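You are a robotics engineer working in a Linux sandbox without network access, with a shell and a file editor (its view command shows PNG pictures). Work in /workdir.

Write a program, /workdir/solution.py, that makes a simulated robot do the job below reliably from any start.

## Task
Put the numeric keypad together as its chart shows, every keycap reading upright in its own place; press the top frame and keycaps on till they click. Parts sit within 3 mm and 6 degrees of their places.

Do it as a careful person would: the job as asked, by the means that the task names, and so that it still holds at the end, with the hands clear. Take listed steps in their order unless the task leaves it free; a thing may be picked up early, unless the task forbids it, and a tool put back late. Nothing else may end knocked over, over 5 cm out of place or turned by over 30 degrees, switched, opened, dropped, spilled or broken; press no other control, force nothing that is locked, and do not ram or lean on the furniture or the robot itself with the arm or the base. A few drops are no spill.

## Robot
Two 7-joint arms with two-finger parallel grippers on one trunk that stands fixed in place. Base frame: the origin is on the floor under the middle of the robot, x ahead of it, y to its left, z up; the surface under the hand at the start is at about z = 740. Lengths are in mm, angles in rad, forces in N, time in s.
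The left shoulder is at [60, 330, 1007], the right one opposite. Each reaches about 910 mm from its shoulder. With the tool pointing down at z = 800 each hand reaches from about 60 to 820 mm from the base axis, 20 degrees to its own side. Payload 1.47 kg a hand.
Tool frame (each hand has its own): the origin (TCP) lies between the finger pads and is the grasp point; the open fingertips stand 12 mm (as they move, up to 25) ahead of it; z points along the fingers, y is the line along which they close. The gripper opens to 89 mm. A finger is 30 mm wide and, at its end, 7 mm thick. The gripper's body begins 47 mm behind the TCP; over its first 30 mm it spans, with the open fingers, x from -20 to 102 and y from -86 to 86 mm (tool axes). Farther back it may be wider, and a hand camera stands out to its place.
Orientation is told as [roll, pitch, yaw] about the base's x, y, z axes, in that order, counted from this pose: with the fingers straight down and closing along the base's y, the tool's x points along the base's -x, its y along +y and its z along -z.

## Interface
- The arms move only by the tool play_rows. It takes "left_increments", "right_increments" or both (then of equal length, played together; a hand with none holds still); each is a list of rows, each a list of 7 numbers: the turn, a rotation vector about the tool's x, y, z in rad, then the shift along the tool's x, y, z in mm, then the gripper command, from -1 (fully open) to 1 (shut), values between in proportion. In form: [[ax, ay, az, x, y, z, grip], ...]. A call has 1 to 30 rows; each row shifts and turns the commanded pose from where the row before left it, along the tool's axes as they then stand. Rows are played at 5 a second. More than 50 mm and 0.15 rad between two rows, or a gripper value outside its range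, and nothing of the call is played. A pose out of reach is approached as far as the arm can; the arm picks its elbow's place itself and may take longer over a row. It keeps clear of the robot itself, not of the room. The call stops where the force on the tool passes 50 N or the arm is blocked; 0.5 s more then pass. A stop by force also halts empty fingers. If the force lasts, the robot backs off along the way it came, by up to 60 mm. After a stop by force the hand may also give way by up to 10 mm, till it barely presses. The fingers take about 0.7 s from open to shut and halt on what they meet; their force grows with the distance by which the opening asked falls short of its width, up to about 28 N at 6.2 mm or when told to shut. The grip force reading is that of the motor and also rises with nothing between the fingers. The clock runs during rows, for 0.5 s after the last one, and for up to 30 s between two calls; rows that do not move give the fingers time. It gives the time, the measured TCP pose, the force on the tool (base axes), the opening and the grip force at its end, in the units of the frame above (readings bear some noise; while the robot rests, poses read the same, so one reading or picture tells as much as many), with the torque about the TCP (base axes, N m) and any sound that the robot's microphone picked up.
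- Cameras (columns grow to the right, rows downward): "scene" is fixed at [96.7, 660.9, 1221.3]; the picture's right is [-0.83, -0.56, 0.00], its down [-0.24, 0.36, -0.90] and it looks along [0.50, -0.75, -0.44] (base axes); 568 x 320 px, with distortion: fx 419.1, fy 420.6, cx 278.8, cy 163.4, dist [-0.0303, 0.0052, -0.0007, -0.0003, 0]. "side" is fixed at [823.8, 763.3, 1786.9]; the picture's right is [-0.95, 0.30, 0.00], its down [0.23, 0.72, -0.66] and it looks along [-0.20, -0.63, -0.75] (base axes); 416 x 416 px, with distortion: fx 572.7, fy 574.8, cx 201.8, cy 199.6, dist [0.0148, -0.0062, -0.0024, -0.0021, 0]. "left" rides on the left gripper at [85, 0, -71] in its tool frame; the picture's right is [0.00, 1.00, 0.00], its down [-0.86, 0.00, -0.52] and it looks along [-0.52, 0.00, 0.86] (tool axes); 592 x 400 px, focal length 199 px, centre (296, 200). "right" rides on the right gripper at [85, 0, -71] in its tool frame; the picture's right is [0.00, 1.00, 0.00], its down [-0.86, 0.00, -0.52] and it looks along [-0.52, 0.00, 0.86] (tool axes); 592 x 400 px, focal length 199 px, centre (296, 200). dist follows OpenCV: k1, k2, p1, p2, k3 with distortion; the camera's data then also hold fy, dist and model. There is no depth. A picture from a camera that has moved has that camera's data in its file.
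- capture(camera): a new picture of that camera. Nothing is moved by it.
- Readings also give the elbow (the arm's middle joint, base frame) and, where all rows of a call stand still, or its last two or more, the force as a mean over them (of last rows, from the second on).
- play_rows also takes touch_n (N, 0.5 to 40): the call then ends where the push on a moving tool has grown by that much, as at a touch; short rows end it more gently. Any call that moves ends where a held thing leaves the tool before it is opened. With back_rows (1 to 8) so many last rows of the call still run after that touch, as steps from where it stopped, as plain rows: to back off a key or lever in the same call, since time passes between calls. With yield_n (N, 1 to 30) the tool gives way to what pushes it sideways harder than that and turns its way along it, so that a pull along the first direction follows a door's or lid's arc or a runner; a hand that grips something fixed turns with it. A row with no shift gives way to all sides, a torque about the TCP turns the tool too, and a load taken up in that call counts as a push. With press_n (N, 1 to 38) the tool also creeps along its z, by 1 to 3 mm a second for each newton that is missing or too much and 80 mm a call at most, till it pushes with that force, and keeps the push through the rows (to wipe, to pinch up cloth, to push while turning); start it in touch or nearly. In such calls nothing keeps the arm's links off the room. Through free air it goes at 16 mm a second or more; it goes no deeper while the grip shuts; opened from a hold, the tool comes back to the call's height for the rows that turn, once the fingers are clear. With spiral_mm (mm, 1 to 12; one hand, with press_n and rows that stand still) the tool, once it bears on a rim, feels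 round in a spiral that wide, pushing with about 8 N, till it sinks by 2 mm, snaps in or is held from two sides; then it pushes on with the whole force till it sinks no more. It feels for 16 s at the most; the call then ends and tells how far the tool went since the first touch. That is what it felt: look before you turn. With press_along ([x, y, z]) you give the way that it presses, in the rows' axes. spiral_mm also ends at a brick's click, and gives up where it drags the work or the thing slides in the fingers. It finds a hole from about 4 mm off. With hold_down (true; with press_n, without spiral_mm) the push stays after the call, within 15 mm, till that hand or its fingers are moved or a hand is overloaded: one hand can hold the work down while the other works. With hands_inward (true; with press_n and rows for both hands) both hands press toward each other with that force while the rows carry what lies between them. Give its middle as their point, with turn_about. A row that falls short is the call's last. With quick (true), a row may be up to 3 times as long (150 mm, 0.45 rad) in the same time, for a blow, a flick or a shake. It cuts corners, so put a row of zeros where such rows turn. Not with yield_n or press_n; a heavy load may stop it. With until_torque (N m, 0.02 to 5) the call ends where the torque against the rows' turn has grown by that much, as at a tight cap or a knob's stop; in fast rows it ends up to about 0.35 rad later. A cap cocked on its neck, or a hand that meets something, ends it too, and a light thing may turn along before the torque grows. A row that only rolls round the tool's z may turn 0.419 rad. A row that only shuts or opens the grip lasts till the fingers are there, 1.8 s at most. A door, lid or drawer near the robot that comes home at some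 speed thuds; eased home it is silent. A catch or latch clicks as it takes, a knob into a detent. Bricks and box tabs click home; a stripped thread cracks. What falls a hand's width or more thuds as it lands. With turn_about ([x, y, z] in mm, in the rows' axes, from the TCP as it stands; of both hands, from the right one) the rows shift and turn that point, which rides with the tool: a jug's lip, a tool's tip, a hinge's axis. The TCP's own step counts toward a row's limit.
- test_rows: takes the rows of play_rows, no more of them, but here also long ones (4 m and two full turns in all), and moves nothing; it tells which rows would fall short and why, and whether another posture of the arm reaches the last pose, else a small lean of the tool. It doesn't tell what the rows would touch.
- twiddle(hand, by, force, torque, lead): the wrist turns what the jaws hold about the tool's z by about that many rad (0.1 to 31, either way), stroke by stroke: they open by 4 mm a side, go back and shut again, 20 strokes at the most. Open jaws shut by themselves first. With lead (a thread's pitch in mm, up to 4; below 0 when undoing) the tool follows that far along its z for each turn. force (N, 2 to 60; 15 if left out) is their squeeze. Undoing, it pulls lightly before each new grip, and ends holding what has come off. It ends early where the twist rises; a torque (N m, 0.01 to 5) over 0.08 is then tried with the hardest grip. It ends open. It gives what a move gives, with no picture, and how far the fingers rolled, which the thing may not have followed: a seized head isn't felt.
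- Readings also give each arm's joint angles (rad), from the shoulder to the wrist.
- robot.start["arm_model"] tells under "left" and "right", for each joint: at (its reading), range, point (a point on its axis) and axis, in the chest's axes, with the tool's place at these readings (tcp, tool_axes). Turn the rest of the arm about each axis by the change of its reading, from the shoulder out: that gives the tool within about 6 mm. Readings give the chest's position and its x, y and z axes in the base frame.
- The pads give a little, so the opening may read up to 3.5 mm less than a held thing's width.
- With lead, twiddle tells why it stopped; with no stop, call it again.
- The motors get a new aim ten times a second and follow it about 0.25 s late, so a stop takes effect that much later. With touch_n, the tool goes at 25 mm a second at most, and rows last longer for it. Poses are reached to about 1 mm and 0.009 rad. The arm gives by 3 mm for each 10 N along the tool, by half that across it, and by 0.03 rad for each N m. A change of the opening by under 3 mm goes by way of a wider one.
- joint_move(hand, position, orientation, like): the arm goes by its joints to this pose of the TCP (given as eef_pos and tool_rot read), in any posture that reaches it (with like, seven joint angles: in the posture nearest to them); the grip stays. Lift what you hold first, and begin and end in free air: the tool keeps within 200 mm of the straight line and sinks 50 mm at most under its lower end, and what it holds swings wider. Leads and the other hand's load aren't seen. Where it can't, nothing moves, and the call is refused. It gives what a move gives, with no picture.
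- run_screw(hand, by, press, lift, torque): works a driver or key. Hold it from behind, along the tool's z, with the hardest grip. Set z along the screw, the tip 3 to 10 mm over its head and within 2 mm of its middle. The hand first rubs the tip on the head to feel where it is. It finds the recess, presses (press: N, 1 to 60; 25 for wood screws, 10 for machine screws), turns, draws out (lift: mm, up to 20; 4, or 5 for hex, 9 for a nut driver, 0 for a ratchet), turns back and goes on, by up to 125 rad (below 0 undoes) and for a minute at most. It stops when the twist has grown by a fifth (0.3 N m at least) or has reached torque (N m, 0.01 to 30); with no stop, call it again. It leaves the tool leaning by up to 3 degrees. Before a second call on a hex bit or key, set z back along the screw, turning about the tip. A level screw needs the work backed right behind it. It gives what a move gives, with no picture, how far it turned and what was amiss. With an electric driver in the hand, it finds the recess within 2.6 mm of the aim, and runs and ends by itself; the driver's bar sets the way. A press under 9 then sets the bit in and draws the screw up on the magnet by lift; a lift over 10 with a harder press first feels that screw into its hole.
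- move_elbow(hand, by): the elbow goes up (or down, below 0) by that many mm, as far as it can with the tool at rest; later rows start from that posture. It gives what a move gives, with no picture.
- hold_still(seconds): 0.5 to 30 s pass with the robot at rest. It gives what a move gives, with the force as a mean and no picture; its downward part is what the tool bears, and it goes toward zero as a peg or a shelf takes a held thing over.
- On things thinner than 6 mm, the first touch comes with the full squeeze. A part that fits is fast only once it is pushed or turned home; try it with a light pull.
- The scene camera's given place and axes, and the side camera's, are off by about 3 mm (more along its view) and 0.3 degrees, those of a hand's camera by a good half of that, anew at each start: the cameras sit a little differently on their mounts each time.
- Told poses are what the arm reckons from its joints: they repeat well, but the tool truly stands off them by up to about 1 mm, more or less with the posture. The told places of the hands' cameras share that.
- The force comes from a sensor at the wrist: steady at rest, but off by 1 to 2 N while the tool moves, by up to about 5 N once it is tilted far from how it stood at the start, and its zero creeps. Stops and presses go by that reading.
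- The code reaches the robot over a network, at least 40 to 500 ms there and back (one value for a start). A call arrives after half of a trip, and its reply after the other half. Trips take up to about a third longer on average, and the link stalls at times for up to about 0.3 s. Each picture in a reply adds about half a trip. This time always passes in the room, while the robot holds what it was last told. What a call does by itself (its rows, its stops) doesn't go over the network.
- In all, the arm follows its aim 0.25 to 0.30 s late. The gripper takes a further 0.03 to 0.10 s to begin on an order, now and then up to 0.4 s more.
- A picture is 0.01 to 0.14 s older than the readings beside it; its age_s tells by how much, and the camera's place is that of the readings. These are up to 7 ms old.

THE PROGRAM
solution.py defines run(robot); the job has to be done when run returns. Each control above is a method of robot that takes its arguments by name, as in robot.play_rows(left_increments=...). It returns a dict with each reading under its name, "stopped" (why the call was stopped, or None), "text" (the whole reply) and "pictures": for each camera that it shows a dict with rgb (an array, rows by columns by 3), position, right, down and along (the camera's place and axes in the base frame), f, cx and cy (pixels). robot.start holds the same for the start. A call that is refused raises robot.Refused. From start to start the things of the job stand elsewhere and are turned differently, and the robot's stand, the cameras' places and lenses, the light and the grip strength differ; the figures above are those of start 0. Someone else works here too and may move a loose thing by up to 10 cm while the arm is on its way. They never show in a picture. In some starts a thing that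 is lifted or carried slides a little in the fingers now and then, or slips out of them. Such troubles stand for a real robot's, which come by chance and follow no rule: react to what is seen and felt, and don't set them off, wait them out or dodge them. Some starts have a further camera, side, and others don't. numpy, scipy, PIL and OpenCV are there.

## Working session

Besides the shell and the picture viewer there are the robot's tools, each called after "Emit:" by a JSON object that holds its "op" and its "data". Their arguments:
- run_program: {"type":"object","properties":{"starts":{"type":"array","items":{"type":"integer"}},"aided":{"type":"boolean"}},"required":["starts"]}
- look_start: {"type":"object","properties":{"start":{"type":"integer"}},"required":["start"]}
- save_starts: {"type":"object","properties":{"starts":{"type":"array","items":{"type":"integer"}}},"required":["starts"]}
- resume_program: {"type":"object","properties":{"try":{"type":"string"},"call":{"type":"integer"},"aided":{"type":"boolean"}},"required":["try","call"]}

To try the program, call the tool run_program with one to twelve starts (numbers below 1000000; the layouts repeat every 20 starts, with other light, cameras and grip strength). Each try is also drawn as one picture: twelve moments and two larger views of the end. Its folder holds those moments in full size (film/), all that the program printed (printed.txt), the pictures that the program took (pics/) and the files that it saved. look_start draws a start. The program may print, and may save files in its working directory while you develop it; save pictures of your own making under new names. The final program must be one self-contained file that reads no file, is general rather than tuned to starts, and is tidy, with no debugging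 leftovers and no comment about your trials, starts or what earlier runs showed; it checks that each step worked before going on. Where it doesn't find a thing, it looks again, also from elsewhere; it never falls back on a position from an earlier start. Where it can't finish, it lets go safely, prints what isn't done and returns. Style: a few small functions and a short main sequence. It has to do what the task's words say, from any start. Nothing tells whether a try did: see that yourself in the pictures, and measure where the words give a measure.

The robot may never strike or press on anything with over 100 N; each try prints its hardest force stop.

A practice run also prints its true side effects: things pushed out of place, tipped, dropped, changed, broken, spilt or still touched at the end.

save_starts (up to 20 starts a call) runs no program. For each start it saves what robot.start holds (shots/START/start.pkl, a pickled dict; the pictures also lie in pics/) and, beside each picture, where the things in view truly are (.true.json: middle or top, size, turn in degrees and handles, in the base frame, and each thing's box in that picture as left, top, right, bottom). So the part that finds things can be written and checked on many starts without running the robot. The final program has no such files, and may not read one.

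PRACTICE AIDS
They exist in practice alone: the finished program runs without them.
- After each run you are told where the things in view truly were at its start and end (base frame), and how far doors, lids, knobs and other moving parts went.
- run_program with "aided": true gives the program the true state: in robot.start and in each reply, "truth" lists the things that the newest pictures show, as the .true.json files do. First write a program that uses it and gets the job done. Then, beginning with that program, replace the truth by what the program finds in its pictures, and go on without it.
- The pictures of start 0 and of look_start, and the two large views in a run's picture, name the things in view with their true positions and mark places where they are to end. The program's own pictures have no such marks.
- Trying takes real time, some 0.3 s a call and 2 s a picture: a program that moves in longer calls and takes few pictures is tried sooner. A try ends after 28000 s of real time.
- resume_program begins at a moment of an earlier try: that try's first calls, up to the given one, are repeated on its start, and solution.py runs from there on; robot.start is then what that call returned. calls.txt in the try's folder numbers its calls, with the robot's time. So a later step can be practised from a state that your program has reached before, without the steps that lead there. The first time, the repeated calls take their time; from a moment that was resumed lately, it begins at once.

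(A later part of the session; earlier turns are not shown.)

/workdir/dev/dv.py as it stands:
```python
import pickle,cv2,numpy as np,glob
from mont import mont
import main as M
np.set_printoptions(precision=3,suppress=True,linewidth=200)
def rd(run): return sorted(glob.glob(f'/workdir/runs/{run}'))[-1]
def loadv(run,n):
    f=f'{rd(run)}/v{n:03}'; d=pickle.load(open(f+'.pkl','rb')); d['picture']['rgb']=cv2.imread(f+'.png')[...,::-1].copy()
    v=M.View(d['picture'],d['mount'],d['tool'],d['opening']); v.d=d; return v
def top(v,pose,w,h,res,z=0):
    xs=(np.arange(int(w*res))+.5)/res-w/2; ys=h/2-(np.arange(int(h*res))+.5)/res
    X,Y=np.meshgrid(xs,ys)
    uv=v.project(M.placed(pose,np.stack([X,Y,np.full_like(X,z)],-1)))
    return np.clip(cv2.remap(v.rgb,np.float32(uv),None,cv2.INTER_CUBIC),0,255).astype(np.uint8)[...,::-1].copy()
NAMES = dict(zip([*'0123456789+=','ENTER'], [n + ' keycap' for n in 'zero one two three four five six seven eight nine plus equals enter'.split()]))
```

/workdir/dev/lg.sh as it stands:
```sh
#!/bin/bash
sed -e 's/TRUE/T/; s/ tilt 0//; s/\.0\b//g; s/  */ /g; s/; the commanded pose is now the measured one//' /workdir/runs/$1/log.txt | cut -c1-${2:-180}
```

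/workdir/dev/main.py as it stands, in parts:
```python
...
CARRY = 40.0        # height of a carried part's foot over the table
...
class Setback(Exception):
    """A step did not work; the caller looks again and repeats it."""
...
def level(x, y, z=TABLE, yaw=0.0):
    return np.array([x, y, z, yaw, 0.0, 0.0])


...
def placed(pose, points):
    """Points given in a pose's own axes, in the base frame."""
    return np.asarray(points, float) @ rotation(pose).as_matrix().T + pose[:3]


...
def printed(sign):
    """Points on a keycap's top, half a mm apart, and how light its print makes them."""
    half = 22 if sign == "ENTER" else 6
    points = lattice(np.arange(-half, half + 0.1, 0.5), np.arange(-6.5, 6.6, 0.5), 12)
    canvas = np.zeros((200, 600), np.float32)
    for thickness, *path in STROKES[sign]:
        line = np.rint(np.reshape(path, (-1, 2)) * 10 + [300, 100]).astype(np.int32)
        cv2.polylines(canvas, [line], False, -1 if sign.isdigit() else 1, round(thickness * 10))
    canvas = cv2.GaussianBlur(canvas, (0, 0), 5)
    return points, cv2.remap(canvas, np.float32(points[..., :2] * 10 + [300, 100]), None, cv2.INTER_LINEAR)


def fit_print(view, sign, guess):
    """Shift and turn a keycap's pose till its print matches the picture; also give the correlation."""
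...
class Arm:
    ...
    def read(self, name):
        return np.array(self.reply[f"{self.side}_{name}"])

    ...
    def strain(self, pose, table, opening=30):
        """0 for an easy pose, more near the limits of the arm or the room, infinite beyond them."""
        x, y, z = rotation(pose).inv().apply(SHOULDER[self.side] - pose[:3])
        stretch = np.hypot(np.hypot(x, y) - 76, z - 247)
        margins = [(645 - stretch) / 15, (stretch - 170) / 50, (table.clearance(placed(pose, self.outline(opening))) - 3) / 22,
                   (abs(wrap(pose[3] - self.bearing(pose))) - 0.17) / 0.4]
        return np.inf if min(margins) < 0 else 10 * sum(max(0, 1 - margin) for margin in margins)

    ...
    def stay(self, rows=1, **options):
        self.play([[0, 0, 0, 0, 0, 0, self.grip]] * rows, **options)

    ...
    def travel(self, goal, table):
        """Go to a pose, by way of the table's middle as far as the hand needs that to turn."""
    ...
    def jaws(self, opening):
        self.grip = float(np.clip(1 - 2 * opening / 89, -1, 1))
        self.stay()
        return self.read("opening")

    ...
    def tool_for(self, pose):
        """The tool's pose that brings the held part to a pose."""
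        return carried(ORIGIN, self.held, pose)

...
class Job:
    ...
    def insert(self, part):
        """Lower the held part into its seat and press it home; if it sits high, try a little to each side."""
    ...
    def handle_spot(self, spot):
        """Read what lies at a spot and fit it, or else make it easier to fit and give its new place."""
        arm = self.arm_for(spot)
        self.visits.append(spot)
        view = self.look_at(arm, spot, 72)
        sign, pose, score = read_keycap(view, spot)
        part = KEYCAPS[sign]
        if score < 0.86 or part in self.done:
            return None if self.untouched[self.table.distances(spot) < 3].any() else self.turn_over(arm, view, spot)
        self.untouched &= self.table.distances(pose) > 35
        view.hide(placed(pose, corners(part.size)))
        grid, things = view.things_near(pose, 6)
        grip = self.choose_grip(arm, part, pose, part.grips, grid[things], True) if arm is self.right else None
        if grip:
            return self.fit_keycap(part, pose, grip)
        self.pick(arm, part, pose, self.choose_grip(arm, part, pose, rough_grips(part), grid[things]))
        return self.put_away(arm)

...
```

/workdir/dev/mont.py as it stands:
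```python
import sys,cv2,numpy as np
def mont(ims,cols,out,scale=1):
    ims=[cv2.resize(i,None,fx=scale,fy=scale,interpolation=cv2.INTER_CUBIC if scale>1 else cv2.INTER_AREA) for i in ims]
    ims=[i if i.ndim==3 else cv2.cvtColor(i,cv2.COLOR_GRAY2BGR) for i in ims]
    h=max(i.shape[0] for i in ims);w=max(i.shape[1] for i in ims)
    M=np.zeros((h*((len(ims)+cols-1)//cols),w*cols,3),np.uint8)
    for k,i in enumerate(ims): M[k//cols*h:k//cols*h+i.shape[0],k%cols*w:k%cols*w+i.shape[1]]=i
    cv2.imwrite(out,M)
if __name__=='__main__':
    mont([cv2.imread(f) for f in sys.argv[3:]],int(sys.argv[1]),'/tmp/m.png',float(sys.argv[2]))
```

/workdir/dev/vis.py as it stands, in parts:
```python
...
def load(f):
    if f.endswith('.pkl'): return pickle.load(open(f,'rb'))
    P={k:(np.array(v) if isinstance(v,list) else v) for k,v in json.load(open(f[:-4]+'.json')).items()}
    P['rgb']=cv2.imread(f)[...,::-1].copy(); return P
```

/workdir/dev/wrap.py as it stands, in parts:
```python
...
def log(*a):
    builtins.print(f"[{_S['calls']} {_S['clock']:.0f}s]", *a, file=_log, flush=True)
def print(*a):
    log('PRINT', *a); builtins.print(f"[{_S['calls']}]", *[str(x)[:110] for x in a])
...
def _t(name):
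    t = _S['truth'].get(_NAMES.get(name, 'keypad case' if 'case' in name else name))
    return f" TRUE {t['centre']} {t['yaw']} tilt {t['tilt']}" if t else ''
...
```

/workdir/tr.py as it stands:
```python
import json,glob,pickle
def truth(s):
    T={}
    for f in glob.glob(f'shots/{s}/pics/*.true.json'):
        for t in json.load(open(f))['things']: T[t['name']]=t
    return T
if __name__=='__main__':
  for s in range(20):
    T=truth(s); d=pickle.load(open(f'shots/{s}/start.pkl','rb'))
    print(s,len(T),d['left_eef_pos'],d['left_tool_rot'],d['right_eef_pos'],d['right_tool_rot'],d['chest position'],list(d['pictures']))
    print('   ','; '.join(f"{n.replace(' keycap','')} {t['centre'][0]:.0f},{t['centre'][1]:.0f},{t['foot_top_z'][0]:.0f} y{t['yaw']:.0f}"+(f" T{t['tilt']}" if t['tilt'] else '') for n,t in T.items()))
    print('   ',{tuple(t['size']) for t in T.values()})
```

Emit:
{"op": "run_program", "data": {"starts": [3,6,9,11,14,16,17,19], "aided": true}}

```text
start 3: the program ran to its end; ended at 698 s after 506 calls; force stops 0; side effects: none; picture: runs/016_start3/film.png
truly, at the start (base frame, mm): keypad case middle [591.0, -272.0, 749.0], turned -99.0 degrees; switch board middle [390.0, -432.0, 746.0], turned -174.0 degrees; top frame middle [599.0, -588.0, 750.0], turned 151.0 degrees; seven keycap middle [492.0, -25.0, 746.0], turned 135.0 degrees; eight keycap middle [571.0, -68.0, 746.0], turned 131.0 degrees; nine keycap middle [573.0, -166.0, 746.0], turned -99.0 degrees; four keycap middle [462.0, -121.0, 746.0], turned 23.0 degrees; five keycap middle [583.0, -115.0, 746.0], turned 15.0 degrees; six keycap middle [647.0, -180.0, 746.0], turned 47.0 degrees; one keycap middle [797.0, 29.0, 746.0], turned -44.0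 degrees; two keycap middle [648.0, -124.0, 746.0], turned 161.0 degrees; three keycap middle [432.0, -57.0, 746.0], turned 69.0 degrees; zero keycap middle [547.0, 129.0, 746.0], turned 132.0 degrees; plus keycap middle [708.0, 117.0, 746.0], turned 77.0 degrees; equals keycap middle [609.0, 23.0, 746.0], turned -129.0 degrees; enter keycap middle [629.0, -25.0, 746.0], turned -160.0 degrees
truly, at the end (base frame, mm): keypad case middle [587.0, -273.0, 749.0], turned -100.0 degrees; switch board middle [583.0, -273.0, 758.0], turned -100.0 degrees; top frame middle [587.0, -273.0, 765.0], turned -100.0 degrees; seven keycap middle [635.0, -255.0, 767.0], turned -99.0 degrees; eight keycap middle [630.0, -281.0, 767.0], turned -100.0 degrees; nine keycap middle [626.0, -306.0, 767.0], turned -100.0 degrees; four keycap middle [609.0, -251.0, 767.0], turned -100.0 degrees; five keycap middle [605.0, -276.0, 767.0], turned -100.0 degrees; six keycap middle [600.0, -302.0, 767.0], turned -100.0 degrees; one keycap middle [583.0, -246.0, 767.0], turned -100.0 degrees; two keycap middle [579.0, -272.0, 767.0], turned -100.0 degrees; three keycap middle [575.0, -297.0, 767.0], turned -99.0 degrees; zero keycap middle [558.0, -242.0, 767.0], turned -99.0 degrees; plus keycap middle [553.0, -267.0, 767.0], turned -99.0 degrees; equals keycap middle [549.0, -293.0, 767.0], turned -100.0 degrees; enter keycap middle [528.0, -263.0, 767.0], turned -100.0 degrees
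[62] setback: the top frame is not where it seemed to be
[90] setback: stopped in row 14 (right hand): the held thing left the tool; the commanded pose is now the measured one
[506] the keypad is together

start 6: the program ran to its end; ended at 704 s after 507 calls; force stops 0; side effects: none; picture: runs/016_start6/film.png
truly, at the start (base frame, mm): keypad case middle [657.0, -144.0, 749.0], turned -76.0 degrees; switch board middle [491.0, -293.0, 746.0], turned -89.0 degrees; top frame middle [577.0, -507.0, 750.0], turned 36.0 degrees; seven keycap middle [394.0, 168.0, 746.0], turned 155.0 degrees; eight keycap middle [545.0, 242.0, 746.0], turned 162.0 degrees; nine keycap middle [734.0, 34.0, 746.0], turned -110.0 degrees; four keycap middle [649.0, 24.0, 746.0], turned 6.0 degrees; five keycap middle [526.0, -133.0, 746.0], turned -126.0 degrees; six keycap middle [484.0, -74.0, 746.0], turned -93.0 degrees; one keycap middle [634.0, -47.0, 746.0], turned -104.0 degrees; two keycap middle [378.0, -108.0, 746.0], turned -46.0 degrees; three keycap middle [513.0, 36.0, 746.0], turned -27.0 degrees; zero keycap middle [438.0, -102.0, 746.0], turned 28.0 degrees; plus keycap middle [831.0, 136.0, 746.0], turned 75.0 degrees; equals keycap middle [598.0, 164.0, 746.0], turned -122.0 degrees; enter keycap middle [657.0, 88.0, 746.0], turned -168.0 degrees
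truly, at the end (base frame, mm): keypad case middle [655.0, -144.0, 749.0], turned -76.0 degrees; switch board middle [650.0, -145.0, 758.0], turned -76.0 degrees; top frame middle [655.0, -144.0, 765.0], turned -76.0 degrees; seven keycap middle [691.0, -108.0, 767.0], turned -76.0 degrees; eight keycap middle [697.0, -133.0, 767.0], turned -76.0 degrees; nine keycap middle [703.0, -159.0, 767.0], turned -77.0 degrees; four keycap middle [666.0, -114.0, 767.0], turned -76.0 degrees; five keycap middle [672.0, -139.0, 767.0], turned -77.0 degrees; six keycap middle [678.0, -165.0, 767.0], turned -77.0 degrees; one keycap middle [640.0, -120.0, 767.0], turned -76.0 degrees; two keycap middle [646.0, -146.0, 767.0], turned -76.0 degrees; three keycap middle [653.0, -171.0, 767.0], turned -77.0 degrees; zero keycap middle [615.0, -126.0, 767.0], turned -76.0 degrees; plus keycap middle [621.0, -152.0, 767.0], turned -76.0 degrees; equals keycap middle [627.0, -177.0, 767.0], turned -77.0 degrees; enter keycap middle [596.0, -158.0, 767.0], turned -76.0 degrees
[507] the keypad is together

start 9: the program ran to its end; ended at 986 s after 506 calls; force stops 0; side effects: none; picture: runs/016_start9/film.png
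truly, at the start (base frame, mm): keypad case middle [698.0, -133.0, 749.0], turned 8.0 degrees; switch board middle [514.0, -287.0, 746.0], turned -84.0 degrees; top frame middle [593.0, -472.0, 750.0], turned 171.0 degrees; seven keycap middle [421.0, 66.0, 746.0], turned -45.0 degrees; eight keycap middle [657.0, 134.0, 746.0], turned 118.0 degrees; nine keycap middle [518.0, 94.0, 746.0], turned -154.0 degrees; four keycap middle [496.0, -181.0, 746.0], turned -168.0 degrees; five keycap middle [403.0, 107.0, 746.0], turned 31.0 degrees; six keycap middle [639.0, -4.0, 746.0], turned 137.0 degrees; one keycap middle [708.0, 212.0, 746.0], turned -88.0 degrees; two keycap middle [733.0, 66.0, 746.0], turned 90.0 degrees; three keycap middle [561.0, -86.0, 746.0], turned 72.0 degrees; zero keycap middle [571.0, -176.0, 746.0], turned -24.0 degrees; plus keycap middle [676.0, 52.0, 746.0], turned -175.0 degrees; equals keycap middle [632.0, 49.0, 746.0], turned -129.0 degrees; enter keycap middle [539.0, 16.0, 746.0], turned 22.0 degrees
truly, at the end (base frame, mm): keypad case middle [698.0, -133.0, 749.0], turned 9.0 degrees; switch board middle [699.0, -136.0, 758.0], turned 9.0 degrees; top frame middle [698.0, -133.0, 765.0], turned 8.0 degrees; seven keycap middle [666.0, -93.0, 767.0], turned 9.0 degrees; eight keycap middle [692.0, -89.0, 767.0], turned 9.0 degrees; nine keycap middle [717.0, -85.0, 767.0], turned 8.0 degrees; four keycap middle [670.0, -119.0, 767.0], turned 9.0 degrees; five keycap middle [696.0, -115.0, 767.0], turned 8.0 degrees; six keycap middle [721.0, -111.0, 767.0], turned 8.0 degrees; one keycap middle [674.0, -144.0, 767.0], turned 8.0 degrees; two keycap middle [699.0, -140.0, 767.0], turned 9.0 degrees; three keycap middle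 [725.0, -136.0, 767.0], turned 9.0 degrees; zero keycap middle [678.0, -170.0, 767.0], turned 8.0 degrees; plus keycap middle [703.0, -166.0, 767.0], turned 8.0 degrees; equals keycap middle [729.0, -162.0, 767.0], turned 9.0 degrees; enter keycap middle [707.0, -192.0, 767.0], turned 9.0 degrees
[33] setback: the switch board is not where it seemed to be
[506] the keypad is together

start 11: the program ran to its end; ended at 890 s after 543 calls; force stops 0; side effects: none; picture: runs/016_start11/film.png
truly, at the start (base frame, mm): keypad case middle [572.0, -210.0, 749.0], turned -90.0 degrees; switch board middle [595.0, -376.0, 746.0], turned -116.0 degrees; top frame middle [534.0, -537.0, 750.0], turned -100.0 degrees; seven keycap middle [693.0, 84.0, 746.0], turned -27.0 degrees; eight keycap middle [688.0, -61.0, 746.0], turned 38.0 degrees; nine keycap middle [480.0, 28.0, 746.0], turned -113.0 degrees; four keycap middle [685.0, -197.0, 746.0], turned 90.0 degrees; five keycap middle [604.0, -25.0, 746.0], turned 22.0 degrees; six keycap middle [425.0, -175.0, 746.0], turned -89.0 degrees; one keycap middle [824.0, 118.0, 746.0], turned -148.0 degrees; two keycap middle [333.0, -157.0, 746.0], turned 38.0 degrees; three keycap middle [482.0, 137.0, 746.0], turned 130.0 degrees; zero keycap middle [560.0, 55.0, 746.0], turned -135.0 degrees; plus keycap middle [582.0, 189.0, 746.0], turned 103.0 degrees; equals keycap middle [707.0, -132.0, 746.0], turned 64.0 degrees; enter keycap middle [544.0, -91.0, 746.0], turned 12.0 degrees
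truly, at the end (base frame, mm): keypad case middle [571.0, -211.0, 749.0], turned -89.0 degrees; switch board middle [567.0, -212.0, 758.0], turned -89.0 degrees; top frame middle [571.0, -211.0, 765.0], turned -89.0 degrees; seven keycap middle [614.0, -185.0, 767.0], turned -89.0 degrees; eight keycap middle [615.0, -211.0, 767.0], turned -89.0 degrees; nine keycap middle [615.0, -237.0, 767.0], turned -90.0 degrees; four keycap middle [588.0, -185.0, 767.0], turned -89.0 degrees; five keycap middle [589.0, -211.0, 767.0], turned -89.0 degrees; six keycap middle [589.0, -237.0, 767.0], turned -90.0 degrees; one keycap middle [562.0, -186.0, 767.0], turned -89.0 degrees; two keycap middle [563.0, -212.0, 767.0], turned -88.0 degrees; three keycap middle [563.0, -238.0, 767.0], turned -89.0 degrees; zero keycap middle [536.0, -186.0, 767.0], turned -89.0 degrees; plus keycap middle [537.0, -212.0, 767.0], turned -89.0 degrees; equals keycap middle [537.0, -238.0, 767.0], turned -90.0 degrees; enter keycap middle [511.0, -213.0, 767.0], turned -89.0 degrees
[403] setback: 7 sits badly in the fingers
[469] setback: stopped in row 2 (right hand): the held thing left the tool; the commanded pose is now the measured one
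[543] the keypad is together

start 14: the program ran to its end; ended at 780 s after 435 calls; force stops 0; side effects: none; picture: runs/016_start14/film.png
truly, at the start (base frame, mm): keypad case middle [399.0, -261.0, 749.0], turned 79.0 degrees; switch board middle [565.0, -413.0, 746.0], turned -71.0 degrees; top frame middle [561.0, -640.0, 750.0], turned -45.0 degrees; seven keycap middle [526.0, 53.0, 746.0], turned 134.0 degrees; eight keycap middle [675.0, -123.0, 746.0], turned 108.0 degrees; nine keycap middle [681.0, -362.0, 746.0], turned 129.0 degrees; four keycap middle [405.0, -159.0, 746.0], turned 174.0 degrees; five keycap middle [465.0, 108.0, 746.0], turned -52.0 degrees; six keycap middle [625.0, -145.0, 746.0], turned 52.0 degrees; one keycap middle [540.0, -95.0, 746.0], turned 52.0 degrees; two keycap middle [672.0, -258.0, 746.0], turned 90.0 degrees; three keycap middle [492.0, -70.0, 746.0], turned -46.0 degrees; zero keycap middle [714.0, 95.0, 746.0], turned -69.0 degrees; plus keycap middle [694.0, -64.0, 746.0], turned 179.0 degrees; equals keycap middle [555.0, -182.0, 746.0], turned -160.0 degrees; enter keycap middle [568.0, -284.0, 746.0], turned 57.0 degrees
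truly, at the end (base frame, mm): keypad case middle [398.0, -260.0, 749.0], turned 79.0 degrees; switch board middle [402.0, -260.0, 758.0], turned 79.0 degrees; top frame middle [398.0, -260.0, 765.0], turned 79.0 degrees; seven keycap middle [350.0, -276.0, 767.0], turned 79.0 degrees; eight keycap middle [355.0, -251.0, 767.0], turned 79.0 degrees; nine keycap middle [360.0, -225.0, 767.0], turned 79.0 degrees; four keycap middle [375.0, -281.0, 767.0], turned 78.0 degrees; five keycap middle [380.0, -256.0, 767.0], turned 78.0 degrees; six keycap middle [385.0, -230.0, 767.0], turned 79.0 degrees; one keycap middle [401.0, -286.0, 767.0], turned 79.0 degrees; two keycap middle [406.0, -261.0, 767.0], turned 79.0 degrees; three keycap middle [411.0, -235.0, 767.0], turned 79.0 degrees; zero keycap middle [426.0, -291.0, 767.0], turned 79.0 degrees; plus keycap middle [431.0, -266.0, 767.0], turned 78.0 degrees; equals keycap middle [436.0, -240.0, 767.0], turned 79.0 degrees; enter keycap middle [457.0, -271.0, 767.0], turned 79.0 degrees
[435] the keypad is together

start 16: the program ran to its end; ended at 669 s after 478 calls; force stops 0; side effects: none; picture: runs/016_start16/film.png
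truly, at the start (base frame, mm): keypad case middle [632.0, -228.0, 749.0], turned 71.0 degrees; switch board middle [688.0, -420.0, 746.0], turned -19.0 degrees; top frame middle [495.0, -489.0, 750.0], turned 59.0 degrees; seven keycap middle [536.0, 225.0, 746.0], turned 38.0 degrees; eight keycap middle [432.0, -42.0, 746.0], turned 46.0 degrees; nine keycap middle [616.0, 164.0, 746.0], turned 85.0 degrees; four keycap middle [768.0, 154.0, 746.0], turned -168.0 degrees; five keycap middle [535.0, 61.0, 746.0], turned 143.0 degrees; six keycap middle [519.0, -70.0, 746.0], turned -165.0 degrees; one keycap middle [614.0, 28.0, 746.0], turned -116.0 degrees; two keycap middle [675.0, -93.0, 746.0], turned -132.0 degrees; three keycap middle [451.0, 4.0, 746.0], turned -140.0 degrees; zero keycap middle [564.0, -57.0, 746.0], turned -121.0 degrees; plus keycap middle [433.0, -214.0, 746.0], turned 2.0 degrees; equals keycap middle [337.0, 43.0, 746.0], turned 95.0 degrees; enter keycap middle [397.0, 58.0, 746.0], turned 80.0 degrees
truly, at the end (base frame, mm): keypad case middle [629.0, -226.0, 749.0], turned 71.0 degrees; switch board middle [633.0, -228.0, 758.0], turned 71.0 degrees; top frame middle [629.0, -226.0, 765.0], turned 71.0 degrees; seven keycap middle [579.0, -236.0, 767.0], turned 71.0 degrees; eight keycap middle [587.0, -212.0, 767.0], turned 71.0 degrees; nine keycap middle [596.0, -187.0, 767.0], turned 71.0 degrees; four keycap middle [603.0, -245.0, 767.0], turned 71.0 degrees; five keycap middle [612.0, -220.0, 767.0], turned 71.0 degrees; six keycap middle [620.0, -196.0, 767.0], turned 71.0 degrees; one keycap middle [628.0, -254.0, 767.0], turned 71.0 degrees; two keycap middle [636.0, -229.0, 767.0], turned 71.0 degrees; three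 keycap middle [645.0, -204.0, 767.0], turned 72.0 degrees; zero keycap middle [652.0, -262.0, 767.0], turned 71.0 degrees; plus keycap middle [661.0, -237.0, 767.0], turned 72.0 degrees; equals keycap middle [669.0, -213.0, 767.0], turned 71.0 degrees; enter keycap middle [685.0, -246.0, 767.0], turned 71.0 degrees
[478] the keypad is together

start 17: the program ran to its end; ended at 717 s after 513 calls; force stops 0; side effects: none; picture: runs/016_start17/film.png
truly, at the start (base frame, mm): keypad case middle [638.0, -37.0, 749.0], turned -65.0 degrees; switch board middle [600.0, -231.0, 746.0], turned -60.0 degrees; top frame middle [685.0, -442.0, 750.0], turned 176.0 degrees; seven keycap middle [590.0, 246.0, 746.0], turned -10.0 degrees; eight keycap middle [660.0, 252.0, 746.0], turned -97.0 degrees; nine keycap middle [396.0, -9.0, 746.0], turned 129.0 degrees; four keycap middle [444.0, -97.0, 746.0], turned 23.0 degrees; five keycap middle [594.0, 157.0, 746.0], turned -136.0 degrees; six keycap middle [357.0, 97.0, 746.0], turned 178.0 degrees; one keycap middle [658.0, 91.0, 746.0], turned -114.0 degrees; two keycap middle [479.0, 218.0, 746.0], turned 116.0 degrees; three keycap middle [421.0, 35.0, 746.0], turned -111.0 degrees; zero keycap middle [702.0, 184.0, 746.0], turned 142.0 degrees; plus keycap middle [501.0, 88.0, 746.0], turned 17.0 degrees; equals keycap middle [506.0, 174.0, 746.0], turned -121.0 degrees; enter keycap middle [419.0, 188.0, 746.0], turned 14.0 degrees
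truly, at the end (base frame, mm): keypad case middle [636.0, -38.0, 749.0], turned -65.0 degrees; switch board middle [632.0, -40.0, 758.0], turned -65.0 degrees; top frame middle [636.0, -38.0, 765.0], turned -65.0 degrees; seven keycap middle [665.0, 4.0, 767.0], turned -66.0 degrees; eight keycap middle [676.0, -20.0, 767.0], turned -65.0 degrees; nine keycap middle [687.0, -44.0, 767.0], turned -65.0 degrees; four keycap middle [641.0, -7.0, 767.0], turned -65.0 degrees; five keycap middle [652.0, -31.0, 767.0], turned -65.0 degrees; six keycap middle [663.0, -54.0, 767.0], turned -66.0 degrees; one keycap middle [618.0, -18.0, 767.0], turned -66.0 degrees; two keycap middle [629.0, -42.0, 767.0], turned -66.0 degrees; three keycap middle [639.0, -65.0, 767.0], turned -65.0 degrees; zero keycap middle [594.0, -29.0, 767.0], turned -65.0 degrees; plus keycap middle [605.0, -52.0, 767.0], turned -65.0 degrees; equals keycap middle [616.0, -76.0, 767.0], turned -66.0 degrees; enter keycap middle [581.0, -63.0, 767.0], turned -65.0 degrees
[513] the keypad is together

start 19: the program ran to its end; ended at 699 s after 496 calls; force stops 0; side effects: none; picture: runs/016_start19/film.png
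truly, at the start (base frame, mm): keypad case middle [584.0, -157.0, 749.0], turned 11.0 degrees; switch board middle [680.0, -377.0, 746.0], turned 101.0 degrees; top frame middle [463.0, -528.0, 750.0], turned -27.0 degrees; seven keycap middle [790.0, 158.0, 746.0], turned -28.0 degrees; eight keycap middle [600.0, 177.0, 746.0], turned 178.0 degrees; nine keycap middle [529.0, 193.0, 746.0], turned -83.0 degrees; four keycap middle [732.0, -114.0, 746.0], turned -50.0 degrees; five keycap middle [471.0, -90.0, 746.0], turned -95.0 degrees; six keycap middle [589.0, 93.0, 746.0], turned -122.0 degrees; one keycap middle [372.0, -49.0, 746.0], turned 38.0 degrees; two keycap middle [637.0, 154.0, 746.0], turned 157.0 degrees; three keycap middle [553.0, -319.0, 746.0], turned 14.0 degrees; zero keycap middle [730.0, 109.0, 746.0], turned 68.0 degrees; plus keycap middle [447.0, -222.0, 746.0], turned -100.0 degrees; equals keycap middle [676.0, -158.0, 746.0], turned 179.0 degrees; enter keycap middle [680.0, 33.0, 746.0], turned 137.0 degrees
truly, at the end (base frame, mm): keypad case middle [581.0, -158.0, 749.0], turned 10.0 degrees; switch board middle [581.0, -162.0, 758.0], turned 10.0 degrees; top frame middle [581.0, -158.0, 765.0], turned 10.0 degrees; seven keycap middle [547.0, -120.0, 767.0], turned 11.0 degrees; eight keycap middle [573.0, -115.0, 767.0], turned 11.0 degrees; nine keycap middle [598.0, -110.0, 767.0], turned 10.0 degrees; four keycap middle [552.0, -145.0, 767.0], turned 10.0 degrees; five keycap middle [577.0, -140.0, 767.0], turned 11.0 degrees; six keycap middle [603.0, -136.0, 767.0], turned 10.0 degrees; one keycap middle [556.0, -171.0, 767.0], turned 10.0 degrees; two keycap middle [582.0, -166.0, 767.0], turned 10.0 degrees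; three keycap middle [608.0, -161.0, 767.0], turned 10.0 degrees; zero keycap middle [561.0, -196.0, 767.0], turned 11.0 degrees; plus keycap middle [587.0, -192.0, 767.0], turned 10.0 degrees; equals keycap middle [612.0, -187.0, 767.0], turned 10.0 degrees; enter keycap middle [591.0, -217.0, 767.0], turned 10.0 degrees
[496] the keypad is together
```

```bash
cd /workdir/dev; cp main.py main_v3.py; cat > st.py <<'E'
import sys,glob,re,collections,numpy as np
C=collections.Counter(); H=[]; R=[]; held=[]
for d in sorted(glob.glob(f'/workdir/runs/{sys.argv[1]}*')):
    L=open(d+'/log.txt').read().split('\n'); tag=d.split('_')[-1]
    def show(l): print(tag,re.sub(r'\.0\b','',re.sub(' +',' ',l))[:150])
    for l in L:
        m=re.search(r"\{'(press_n|touch_n)': (\d+).*'heard': '(.*)'",l)
        if m: C[m.groups()]+=1
        elif 'heard' in l: show(l)
        m=re.search(r'insert (.*) h=(\S+)',l)
        if m:
            H.append(float(m[2]))
            if H[-1]>2.4: show(l)
        m=re.search(r' read .* (0\.\d\d\d)',l)
        if m:
            R.append(float(m[1]))
            if .78<R[-1]<.92: show(l)
        m=re.search(r' (locate|edges) .*?[\)\]] ([01]\.\d\d)( |$)',l)
        if m and float(m[2])<.62: show(l)
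        m=re.search(r' F \[(.*?)\]',l)
        if m:
            F=np.array(m[1].split(),float)
            if np.hypot(*F[:2])>7 or F[2]>30: show(l)
        if ' elbow ' in l: C['elbow',tag]+=1
        if ' mount ' in l and float(l.split()[-1])>.3: show(l)
        if ' real ' in l: C['cpu',tag]=int(float(l.split()[5]))
print(dict(C)); print('h',np.percentile(H,[0,10,50,90,100]),'read',np.percentile(R,[0,10,50,90]))
E
python3 st.py 016; ./lg.sh 016_start3 130 | sed -n '/^\[62/,/^\[120/p' | head -16; ./lg.sh 016_start9 130 | grep -E "^\[33|^\[32|^\[31"; ls ../runs/016_start9/film
```

```text
start14 [235 416s] insert 6 h=2.7 op 16 seat (384.2,-232.9,761|78.7,0,0) TRUE [385, -232, 769] 79 tilt 0
start16 [49 75s] insert switch board h=4.2 op 66 seat (635.9,-229.2,752|71.1,0,0) TRUE [636, -229, 763] 71 tilt 0
start16 [411 576s] insert 4 h=2.8 op 16.8 seat (603.8,-245.9,761|71.4,0,0) TRUE [603, -246, 769] 71 tilt 2
start17 [44 66s] edges 9 case (638,-36.7,740.1|-65.3,-0,0) off [0.02 0.03 0.12] [ 0.07 -0. 0. ] 0.61
start17 [49 72s] insert switch board h=4.9 op 66.1 seat (634.4,-38.4,752|-65.3,0,0) TRUE [635, -39, 763] -66 tilt 0
start3 [62 90s] locate 12 top frame 2 (599.5,-583.1,740|150.8,0,0) -> (612.4,-588.4,739.9|149.9,0.5,-0.2) 0.20 TRUE [644, -636, 750] 150 tilt 0
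start3 [62 90s] locate 12 top frame 68 (599.5,-583.1,750|150.8,0,0) -> (611.5,-587.9,745|150,-9,-1) 0.19 TRUE [644, -636, 750] 150 tilt 0
start3 [225 305s] read 40 [ 460.63 -124.32 740. ] -> 4 (462.2,-121.7,740|23.3,0,0) 0.915 TRUE [462, -121, 746] 23 tilt 0
start3 [272 369s] read 46 [570.86 -70.86 740. ] -> 8 (570.9,-68.8,740|131.4,0,0) 0.918 TRUE [571, -68, 746] 131 tilt 0
start6 [475 659s] insert = h=2.7 op 16.3 seat (627.8,-178.4,761|-76.1,0,0) TRUE [627, -178, 769] -76 tilt 2
start9 [33 65s] locate 8 switch board 2 (515.4,-285.9,740|-84,0,0) -> (518.5,-266.6,745.7|95.9,0,-5.6) 0.20 TRUE [421, -277, 746] -84 tilt 0
start9 [33 65s] locate 8 switch board 68 (515.4,-285.9,750|-84,0,0) -> (496,-268.9,735.6|-83.5,-1,-11.5) 0.25 TRUE [421, -277, 746] -84 tilt 0
{('touch_n', '4', 'snap'): 6, ('press_n', '11', 'snap'): 99, ('cpu', 'start11'): 34, ('cpu', 'start14'): 30, ('press_n', '18', 'snap'): 3, ('cpu', 'start16'): 32, ('cpu', 'start17'): 34, ('cpu', 'start19'): 33, ('elbow', 'start3'): 3, ('cpu', 'start3'): 51, ('cpu', 'start6'): 34, ('press_n', '28', 'snap'): 1, ('touch_n', '2', 'snap'): 3, ('elbow', 'start9'): 3, ('cpu', 'start9'): 43}
h [-0.2   0.42  1.3   2.08  4.9 ] read [0.692  0.9397 0.961  0.9793]
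[62 90s] locate 12 top frame 2 (599.5,-583.1,740|150.8,0,0) -> (612.4,-588.4,739.9|149.9,0.5,-0.2) 0.20 T [644, -636, 750] 150
[62 90s] locate 12 top frame 68 (599.5,-583.1,750|150.8,0,0) -> (611.5,-587.9,745|150,-9,-1) 0.19 T [644, -636, 750] 150
[62 90s] PRINT setback: the top frame is not where it seemed to be
[78 117s] survey 2 24
[80 126s] elbow right (646.2,-678.1,813|-89.8,0,-0.2) [ 286. -468. 1141.9] [-0.55 0.92 0.03 1.11 -0.03 1.11 -2.1 ]
[81 127s] elbow right (646.3,-678,812.9|-89.8,0.1,-0.3) [ 287. -467.9 1142.2] [-0.55 0.92 0.03 1.1 -0.03 1.12 -2.1 ]
[82 127s] locate 17 top frame 2 (644.7,-635.3,740|150.1,0,0) -> (644,-636.9,740.1|150,0.1,-0.1) 0.96 T [644, -636, 750] 150
[83 128s] elbow right (646.3,-678,813|-89.8,0.1,-0.3) [ 287. -467.9 1142.2] [-0.55 0.92 0.03 1.1 -0.03 1.12 -2.1 ]
[89 140s] picked right top frame [ 0 14 0 0 0] tool (608.5,-698.4,815.4|150,0.1,-0.1) op 14 27.9 T [643, -636, 791] 150
[90 143s] call right {} (579.5,-398.5,817.3|-111.1,0,-0.6) F [-0.3 1.8 -0.4] [-0.19 -0.07] op 0 21.3 stopped in row 14 (right hand
[90 143s] PRINT setback: stopped in row 14 (right hand): the held thing left the tool
[108 159s] survey 3 23
[112 168s] locate 22 top frame 2 (549,-447.2,740|-146.4,0,0) -> (549,-448,740|-146.4,0.1,-0) 0.96 T [549, -447, 750] -146
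[119 180s] picked right top frame [ 0 14 0 0 0] tool (588.2,-507.2,815.3|-146.4,0.1,-0) op 14 27.5 T [548, -448, 790] -146
[122 183s] edges 23 case with the board (591.1,-273.1,740.3|-98.6,0,0.1) off [ 0.03 -0.06 0.34] [0. 0.02 0.09] 0.99
[125 185s] edges 24 top frame (591.6,-273.8,778.5|-98.5,-0.3,0.2) off [ 0.25 -0.55 -0.84] [ 0.11 -0.32 0.21] 0.80
[31 64s] MOVED switch board [514, -287, 746] -84 -> [444, -279, 746] -84 0 hand (526,-241.8,813.5|74.7,-0.1,-0.1)
[32 65s] MOVED switch board [444, -279, 746] -84 -> [421, -277, 746] -84 0 hand (526.2,-241.7,813.9|74.7,0,-0.1)
[33 65s] locate 8 switch board 2 (515.4,-285.9,740|-84,0,0) -> (518.5,-266.6,745.7|95.9,0,-5.6) 0.20 T [421, -277, 746] -84
[33 65s] locate 8 switch board 68 (515.4,-285.9,750|-84,0,0) -> (496,-268.9,735.6|-83.5,-1,-11.5) 0.25 T [421, -277, 746] -84
[33 65s] PRINT setback: the switch board is not where it seemed to be
[312 599s] insert 9 h=1 op 16.8 seat (718.7,-84.8,761|7.8,0,0) T [719, -85, 768] 8
[313 602s] call right {'press_n': 11, 'yield_n': 2} (717.9,-84.4,792|97.8,-0.2,-0.5) F [-2.5 -0.9 11.5] [ 0.05 -0.09] op 16.8 28 N
[319 610s] inplace 49 8 7:0.89/0.1 +:0.76/1.6
[322 616s] read 50 [400.61 107.88 740. ] -> 5 (402.8,106.7,740|32.4,0,0) 0.975 T [403, 107, 746] 31
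[329 634s] picked right 5 [ 2 17 0 0 0] tool (402.8,106.7,811.1|-147.6,0,0) op 16.8 28.2 T [402, 107, 786] 32 tilt 1
[332 638s] held 51 5 (-0.4,0.7,-31.1|-180,0,0) 0.98 op 16.8 case (697.8,-132.6,740|8,0,0)
[335 644s] insert 5 h=1 op 16.8 seat (695.3,-115.1,761|8,0,0) T [696, -115, 768] 8 tilt 1
[336 647s] call right {'press_n': 11, 'yield_n': 2} (694.7,-114.3,791.9|-172,0.1,0) F [-2.6 -1. 11.4] [ 0.04 -0.1 ] op 16.8 28 Non
00_0s.png
01_44s.png
02_90s.png
03_118s.png
04_166s.png
05_232s.png
06_321s.png
07_445s.png
08_615s.png
09_722s.png
10_845s.png
11_986s.png
```

View /workdir/runs/016_start9/film.png

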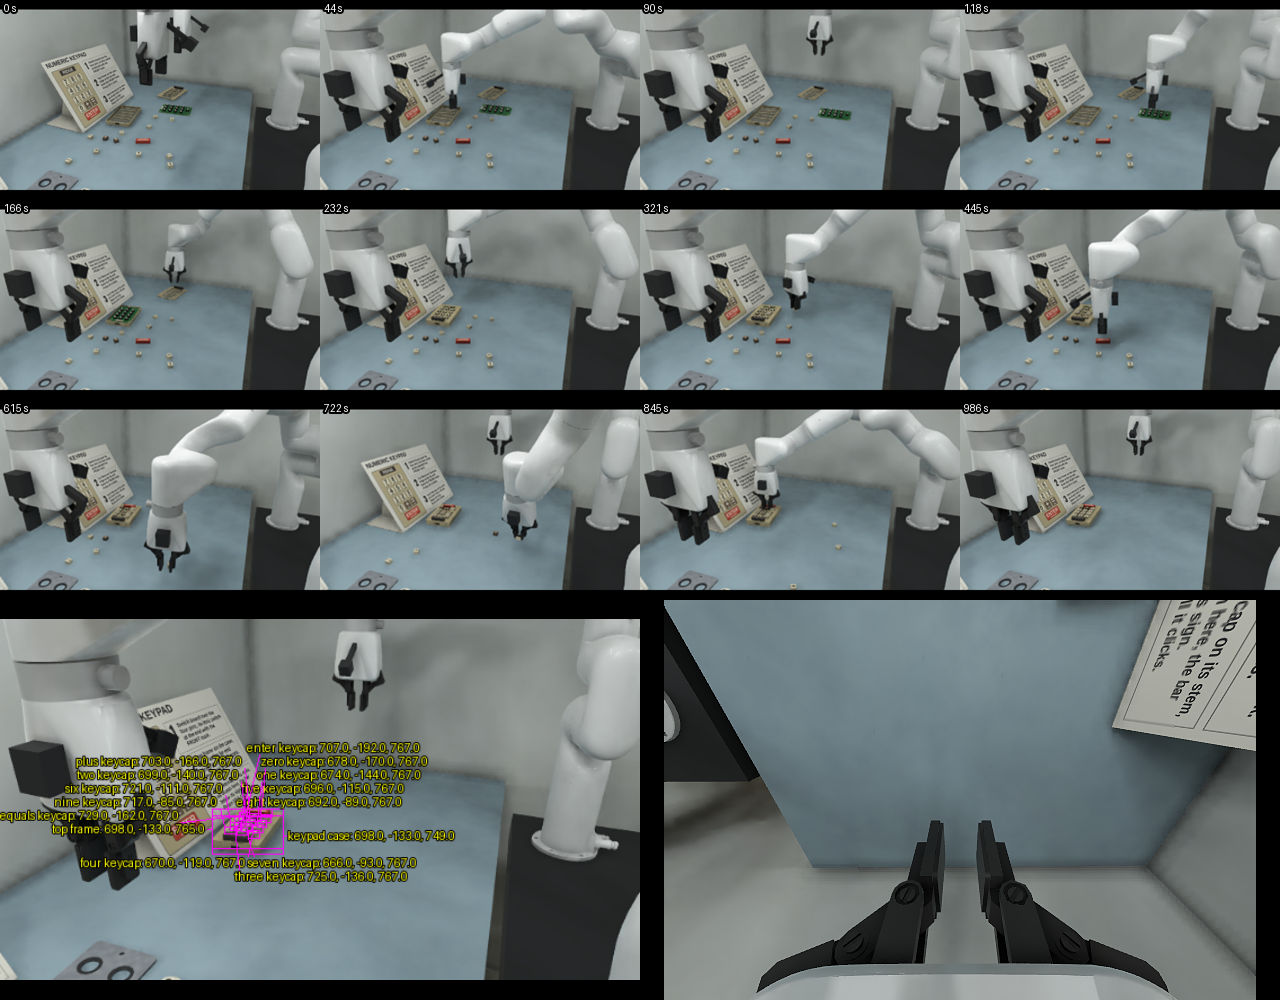

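```bash
cd /workdir/dev; cat > t11.py <<'E'
from dv import *; import sys
from multiprocessing import Pool
def one(d):
    run=d.split('/')[-1]; F=pickle.load(open(d+'/fits.pkl','rb')); out=[]
    for f in F:
        if f[0]=='read' and f[4]>.8:
            v=loadv(run,f[1]); 
            alt=max((M.fit_print(v,s,f[3]+[0,0,0,q*np.pi/2,0,0])[1],s,q) for s in M.STROKES for q in range(4) if (s,q)!=(f[2],0) and s!='ENTER')
            out.append((round((1-alt[0])/(1-f[4]),2),f[2],round(f[4],3),alt[1],alt[2],round(alt[0],3),v.d['side'][0],f[1]))
    return run,round(float(np.median([o[2] for o in out])),3),[' '.join(map(str,o)) for o in sorted(out)[:2]]
if __name__=='__main__':
  for r in Pool(6).map(one,[d for d in sorted(glob.glob('/workdir/runs/'+sys.argv[1]+'*'))]): print(*r)
E
nproc; OMP_NUM_THREADS=1 python3 t11.py 016; python3 - <<'E'
import sys; sys.path.insert(0,'/workdir'); import os; os.chdir('/workdir')
from tr import truth; import json,cv2,numpy as np,pickle
sys.path.insert(0,'/workdir/dev'); from mont import mont
ims=[]
for s in range(20):
    im=cv2.imread(f'shots/{s}/pics/000_scene.png'); ims.append(im[30:230,20:300])
mont(ims,5,'/tmp/m.png',1.3)
E
```

```text
2
016_start11 0.961 ['1.64 8 0.944 6 0 0.909 r 36', '2.27 6 0.958 8 0 0.906 r 24']
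016_start14 0.962 ['1.69 8 0.945 6 0 0.908 r 39', '2.24 6 0.958 8 0 0.905 r 36']
016_start16 0.952 ['1.61 8 0.935 6 0 0.895 r 33', '1.91 6 0.949 5 0 0.902 r 27']
016_start17 0.973 ['1.71 8 0.945 6 0 0.906 l 47', '2.13 8 0.967 6 0 0.929 r 63']
016_start19 0.966 ['1.51 8 0.929 6 0 0.892 l 49', '1.72 8 0.95 6 0 0.914 r 62']
016_start3 0.942 ['1.44 8 0.918 6 0 0.882 r 46', '1.78 6 0.942 5 0 0.898 r 31']
016_start6 0.952 ['1.52 8 0.932 6 0 0.897 l 47', '1.53 8 0.923 6 0 0.882 r 63']
016_start9 0.968 ['1.6 8 0.939 6 0 0.902 l 55', '2.14 8 0.964 6 0 0.922 r 63']
```

View /tmp/m.png

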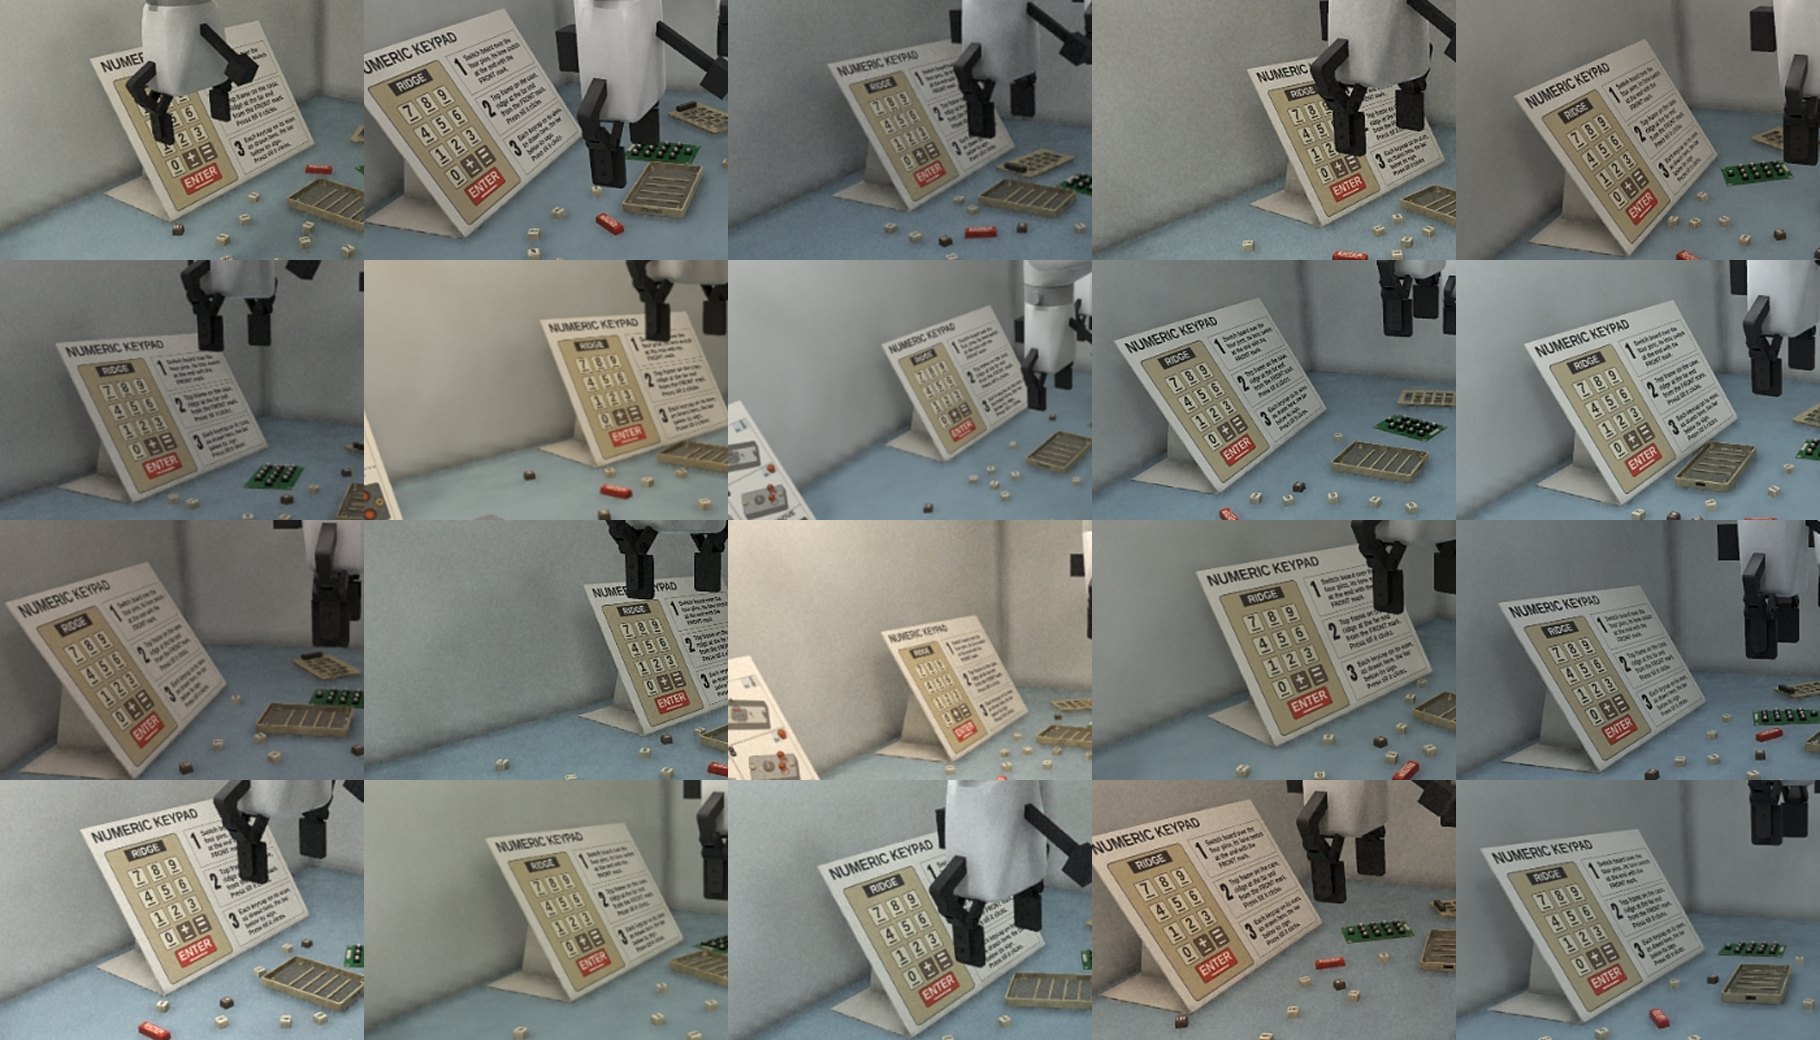

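```bash
cd /workdir/dev; cat > t12.py <<'E'
from dv import *; import sys,re
src=open('main.py').read()
R=[]
for d in sorted(glob.glob('/workdir/runs/01[456]*')):
    run=d.split('/')[-1]
    try: F=pickle.load(open(d+'/fits.pkl','rb'))
    except: continue
    R+=[(run,f) for f in F if f[0]=='read' and (f[2] in '8654' or f[4]<.8)]
V=[loadv(r,f[1]) for r,f in R]
for b in (5,6.5,7.5,8.5):
    G={}; exec(src.replace('(0, 0), 5)',f'(0, 0), {b})'),G); fp=G['fit_print']; good=[];ratio=[];bad=[]
    for v,(run,f) in zip(V,R):
        sc=fp(v,f[2],f[3])[1]
        if f[4]<.8: bad.append(sc); continue
        alt=max(fp(v,s,f[3])[1] for s in '035689' if s!=f[2]); good.append(sc); ratio.append((1-alt)/(1-sc))
    print(b,'good',np.percentile(good,[0,10,50]),'ratio',np.percentile(ratio,[0,10,50]),'bad',np.percentile(bad,[50,90,100]),len(bad))
E
python3 t12.py
```

```text
5 good [0.915 0.931 0.957] ratio [1.441 1.604 2.797] bad [0.719 0.762 0.77 ] 30
6.5 good [0.877 0.898 0.93 ] ratio [1.217 1.276 2.056] bad [0.761 0.815 0.819] 30
7.5 good [0.841 0.864 0.906] ratio [1.131 1.165 1.706] bad [0.78  0.84  0.846] 30
8.5 good [0.802 0.831 0.879] ratio [1.083 1.1   1.467] bad [0.797 0.858 0.87 ] 30
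```

```bash
cd /workdir/dev; python3 - <<'E'
s=open('t12.py').read()
s=s.replace("for b in (5,6.5,7.5,8.5):","for b,t,g in ((4,10,.5),(3,10,.5),(4,9,.5),(4.5,8,.5),(4,8,.5),(5,8,.65),(4.5,7,.5),(5,7,.65)):").replace("f'(0, 0), {b})'),G)","f'(0, 0), {b})').replace('thickness * 10',f'thickness * {t}').replace('0.2), 0.5)',f'0.2), {g})'),G)").replace("print(b,","print(b,t,g,").replace("f[2] in '8654'","f[2] in ['8','6','5','4','+','ENTER']")
open('t12.py','w').write(s)
E
python3 t12.py
```

```text
4 10 0.5 good [0.93  0.945 0.965] ratio [1.649 1.954 4.138] bad [0.687 0.725 0.734] 30
3 10 0.5 good [0.933 0.943 0.961] ratio [1.686 2.049 3.94 ] bad [0.66  0.692 0.699] 30
4 9 0.5 good [0.928 0.942 0.962] ratio [1.76  2.079 4.144] bad [0.682 0.703 0.714] 30
4.5 8 0.5 good [0.918 0.935 0.954] ratio [1.64  1.884 3.489] bad [0.681 0.707 0.709] 30
4 8 0.5 good [0.919 0.932 0.95 ] ratio [1.592 1.923 3.223] bad [0.66  0.686 0.695] 30
5 8 0.65 good [0.934 0.942 0.958] ratio [1.674 1.901 3.425] bad [0.706 0.727 0.733] 30
4.5 7 0.5 good [0.916 0.935 0.958] ratio [1.621 1.924 3.922] bad [0.691 0.712 0.723] 30
5 7 0.65 good [0.926 0.942 0.962] ratio [1.664 1.954 4.102] bad [0.713 0.736 0.74 ] 30
```

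```bash
cd /workdir/dev; python3 - <<'E'
s=open('main.py').read()
s=s.replace('(0, 0), 5)','(0, 0), 4)').replace('thickness * 10','thickness * 9').replace('0.2), 0.5)','0.2), 0.6)').replace('score < 0.86','score < 0.84')
open('main.py','w').write(s)
E
cat > drops.py <<'E'

# ---- emulated drops (development only)
_rng = np.random.default_rng(); _hover = Job.hover; _dropped = []
def _drop(j, part):
    arm = j.right
    if _dropped.count(part.name) < (_PLATE_DROPS if part.faces else 1) and (part.faces or _rng.random() < _P_DROP):
        _dropped.append(part.name)
        r = _rng.choice([.25, 1]) if part.faces else 1
        at = level(*placed(j.case, [_rng.uniform(-50, 50) * r, _rng.uniform(-80, 80) * r, CARRY]), j.case[3] + _rng.uniform(-.5, .5) * r)
        if arm.strain(arm.tool_for(at), j.table) < 8:
            arm.travel(arm.tool_for(at), j.table); arm.jaws(arm.read('opening') + 12); arm.stay(2); arm.jaws(0)
            log('DROPPED', part.name, _t(part.name))
            raise Setback('emulated')
    _hover(j, part)
Job.hover = _drop
_print = print
def print(*a):
    log('PRINT', *a)
    if a[0] != 'setback:': builtins.print(*a)
E
(cat main.py wrap.py drops.py; echo "_P_DROP, _PLATE_DROPS = .55, 2") > ../solution.py
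```

```text
(no output)
```

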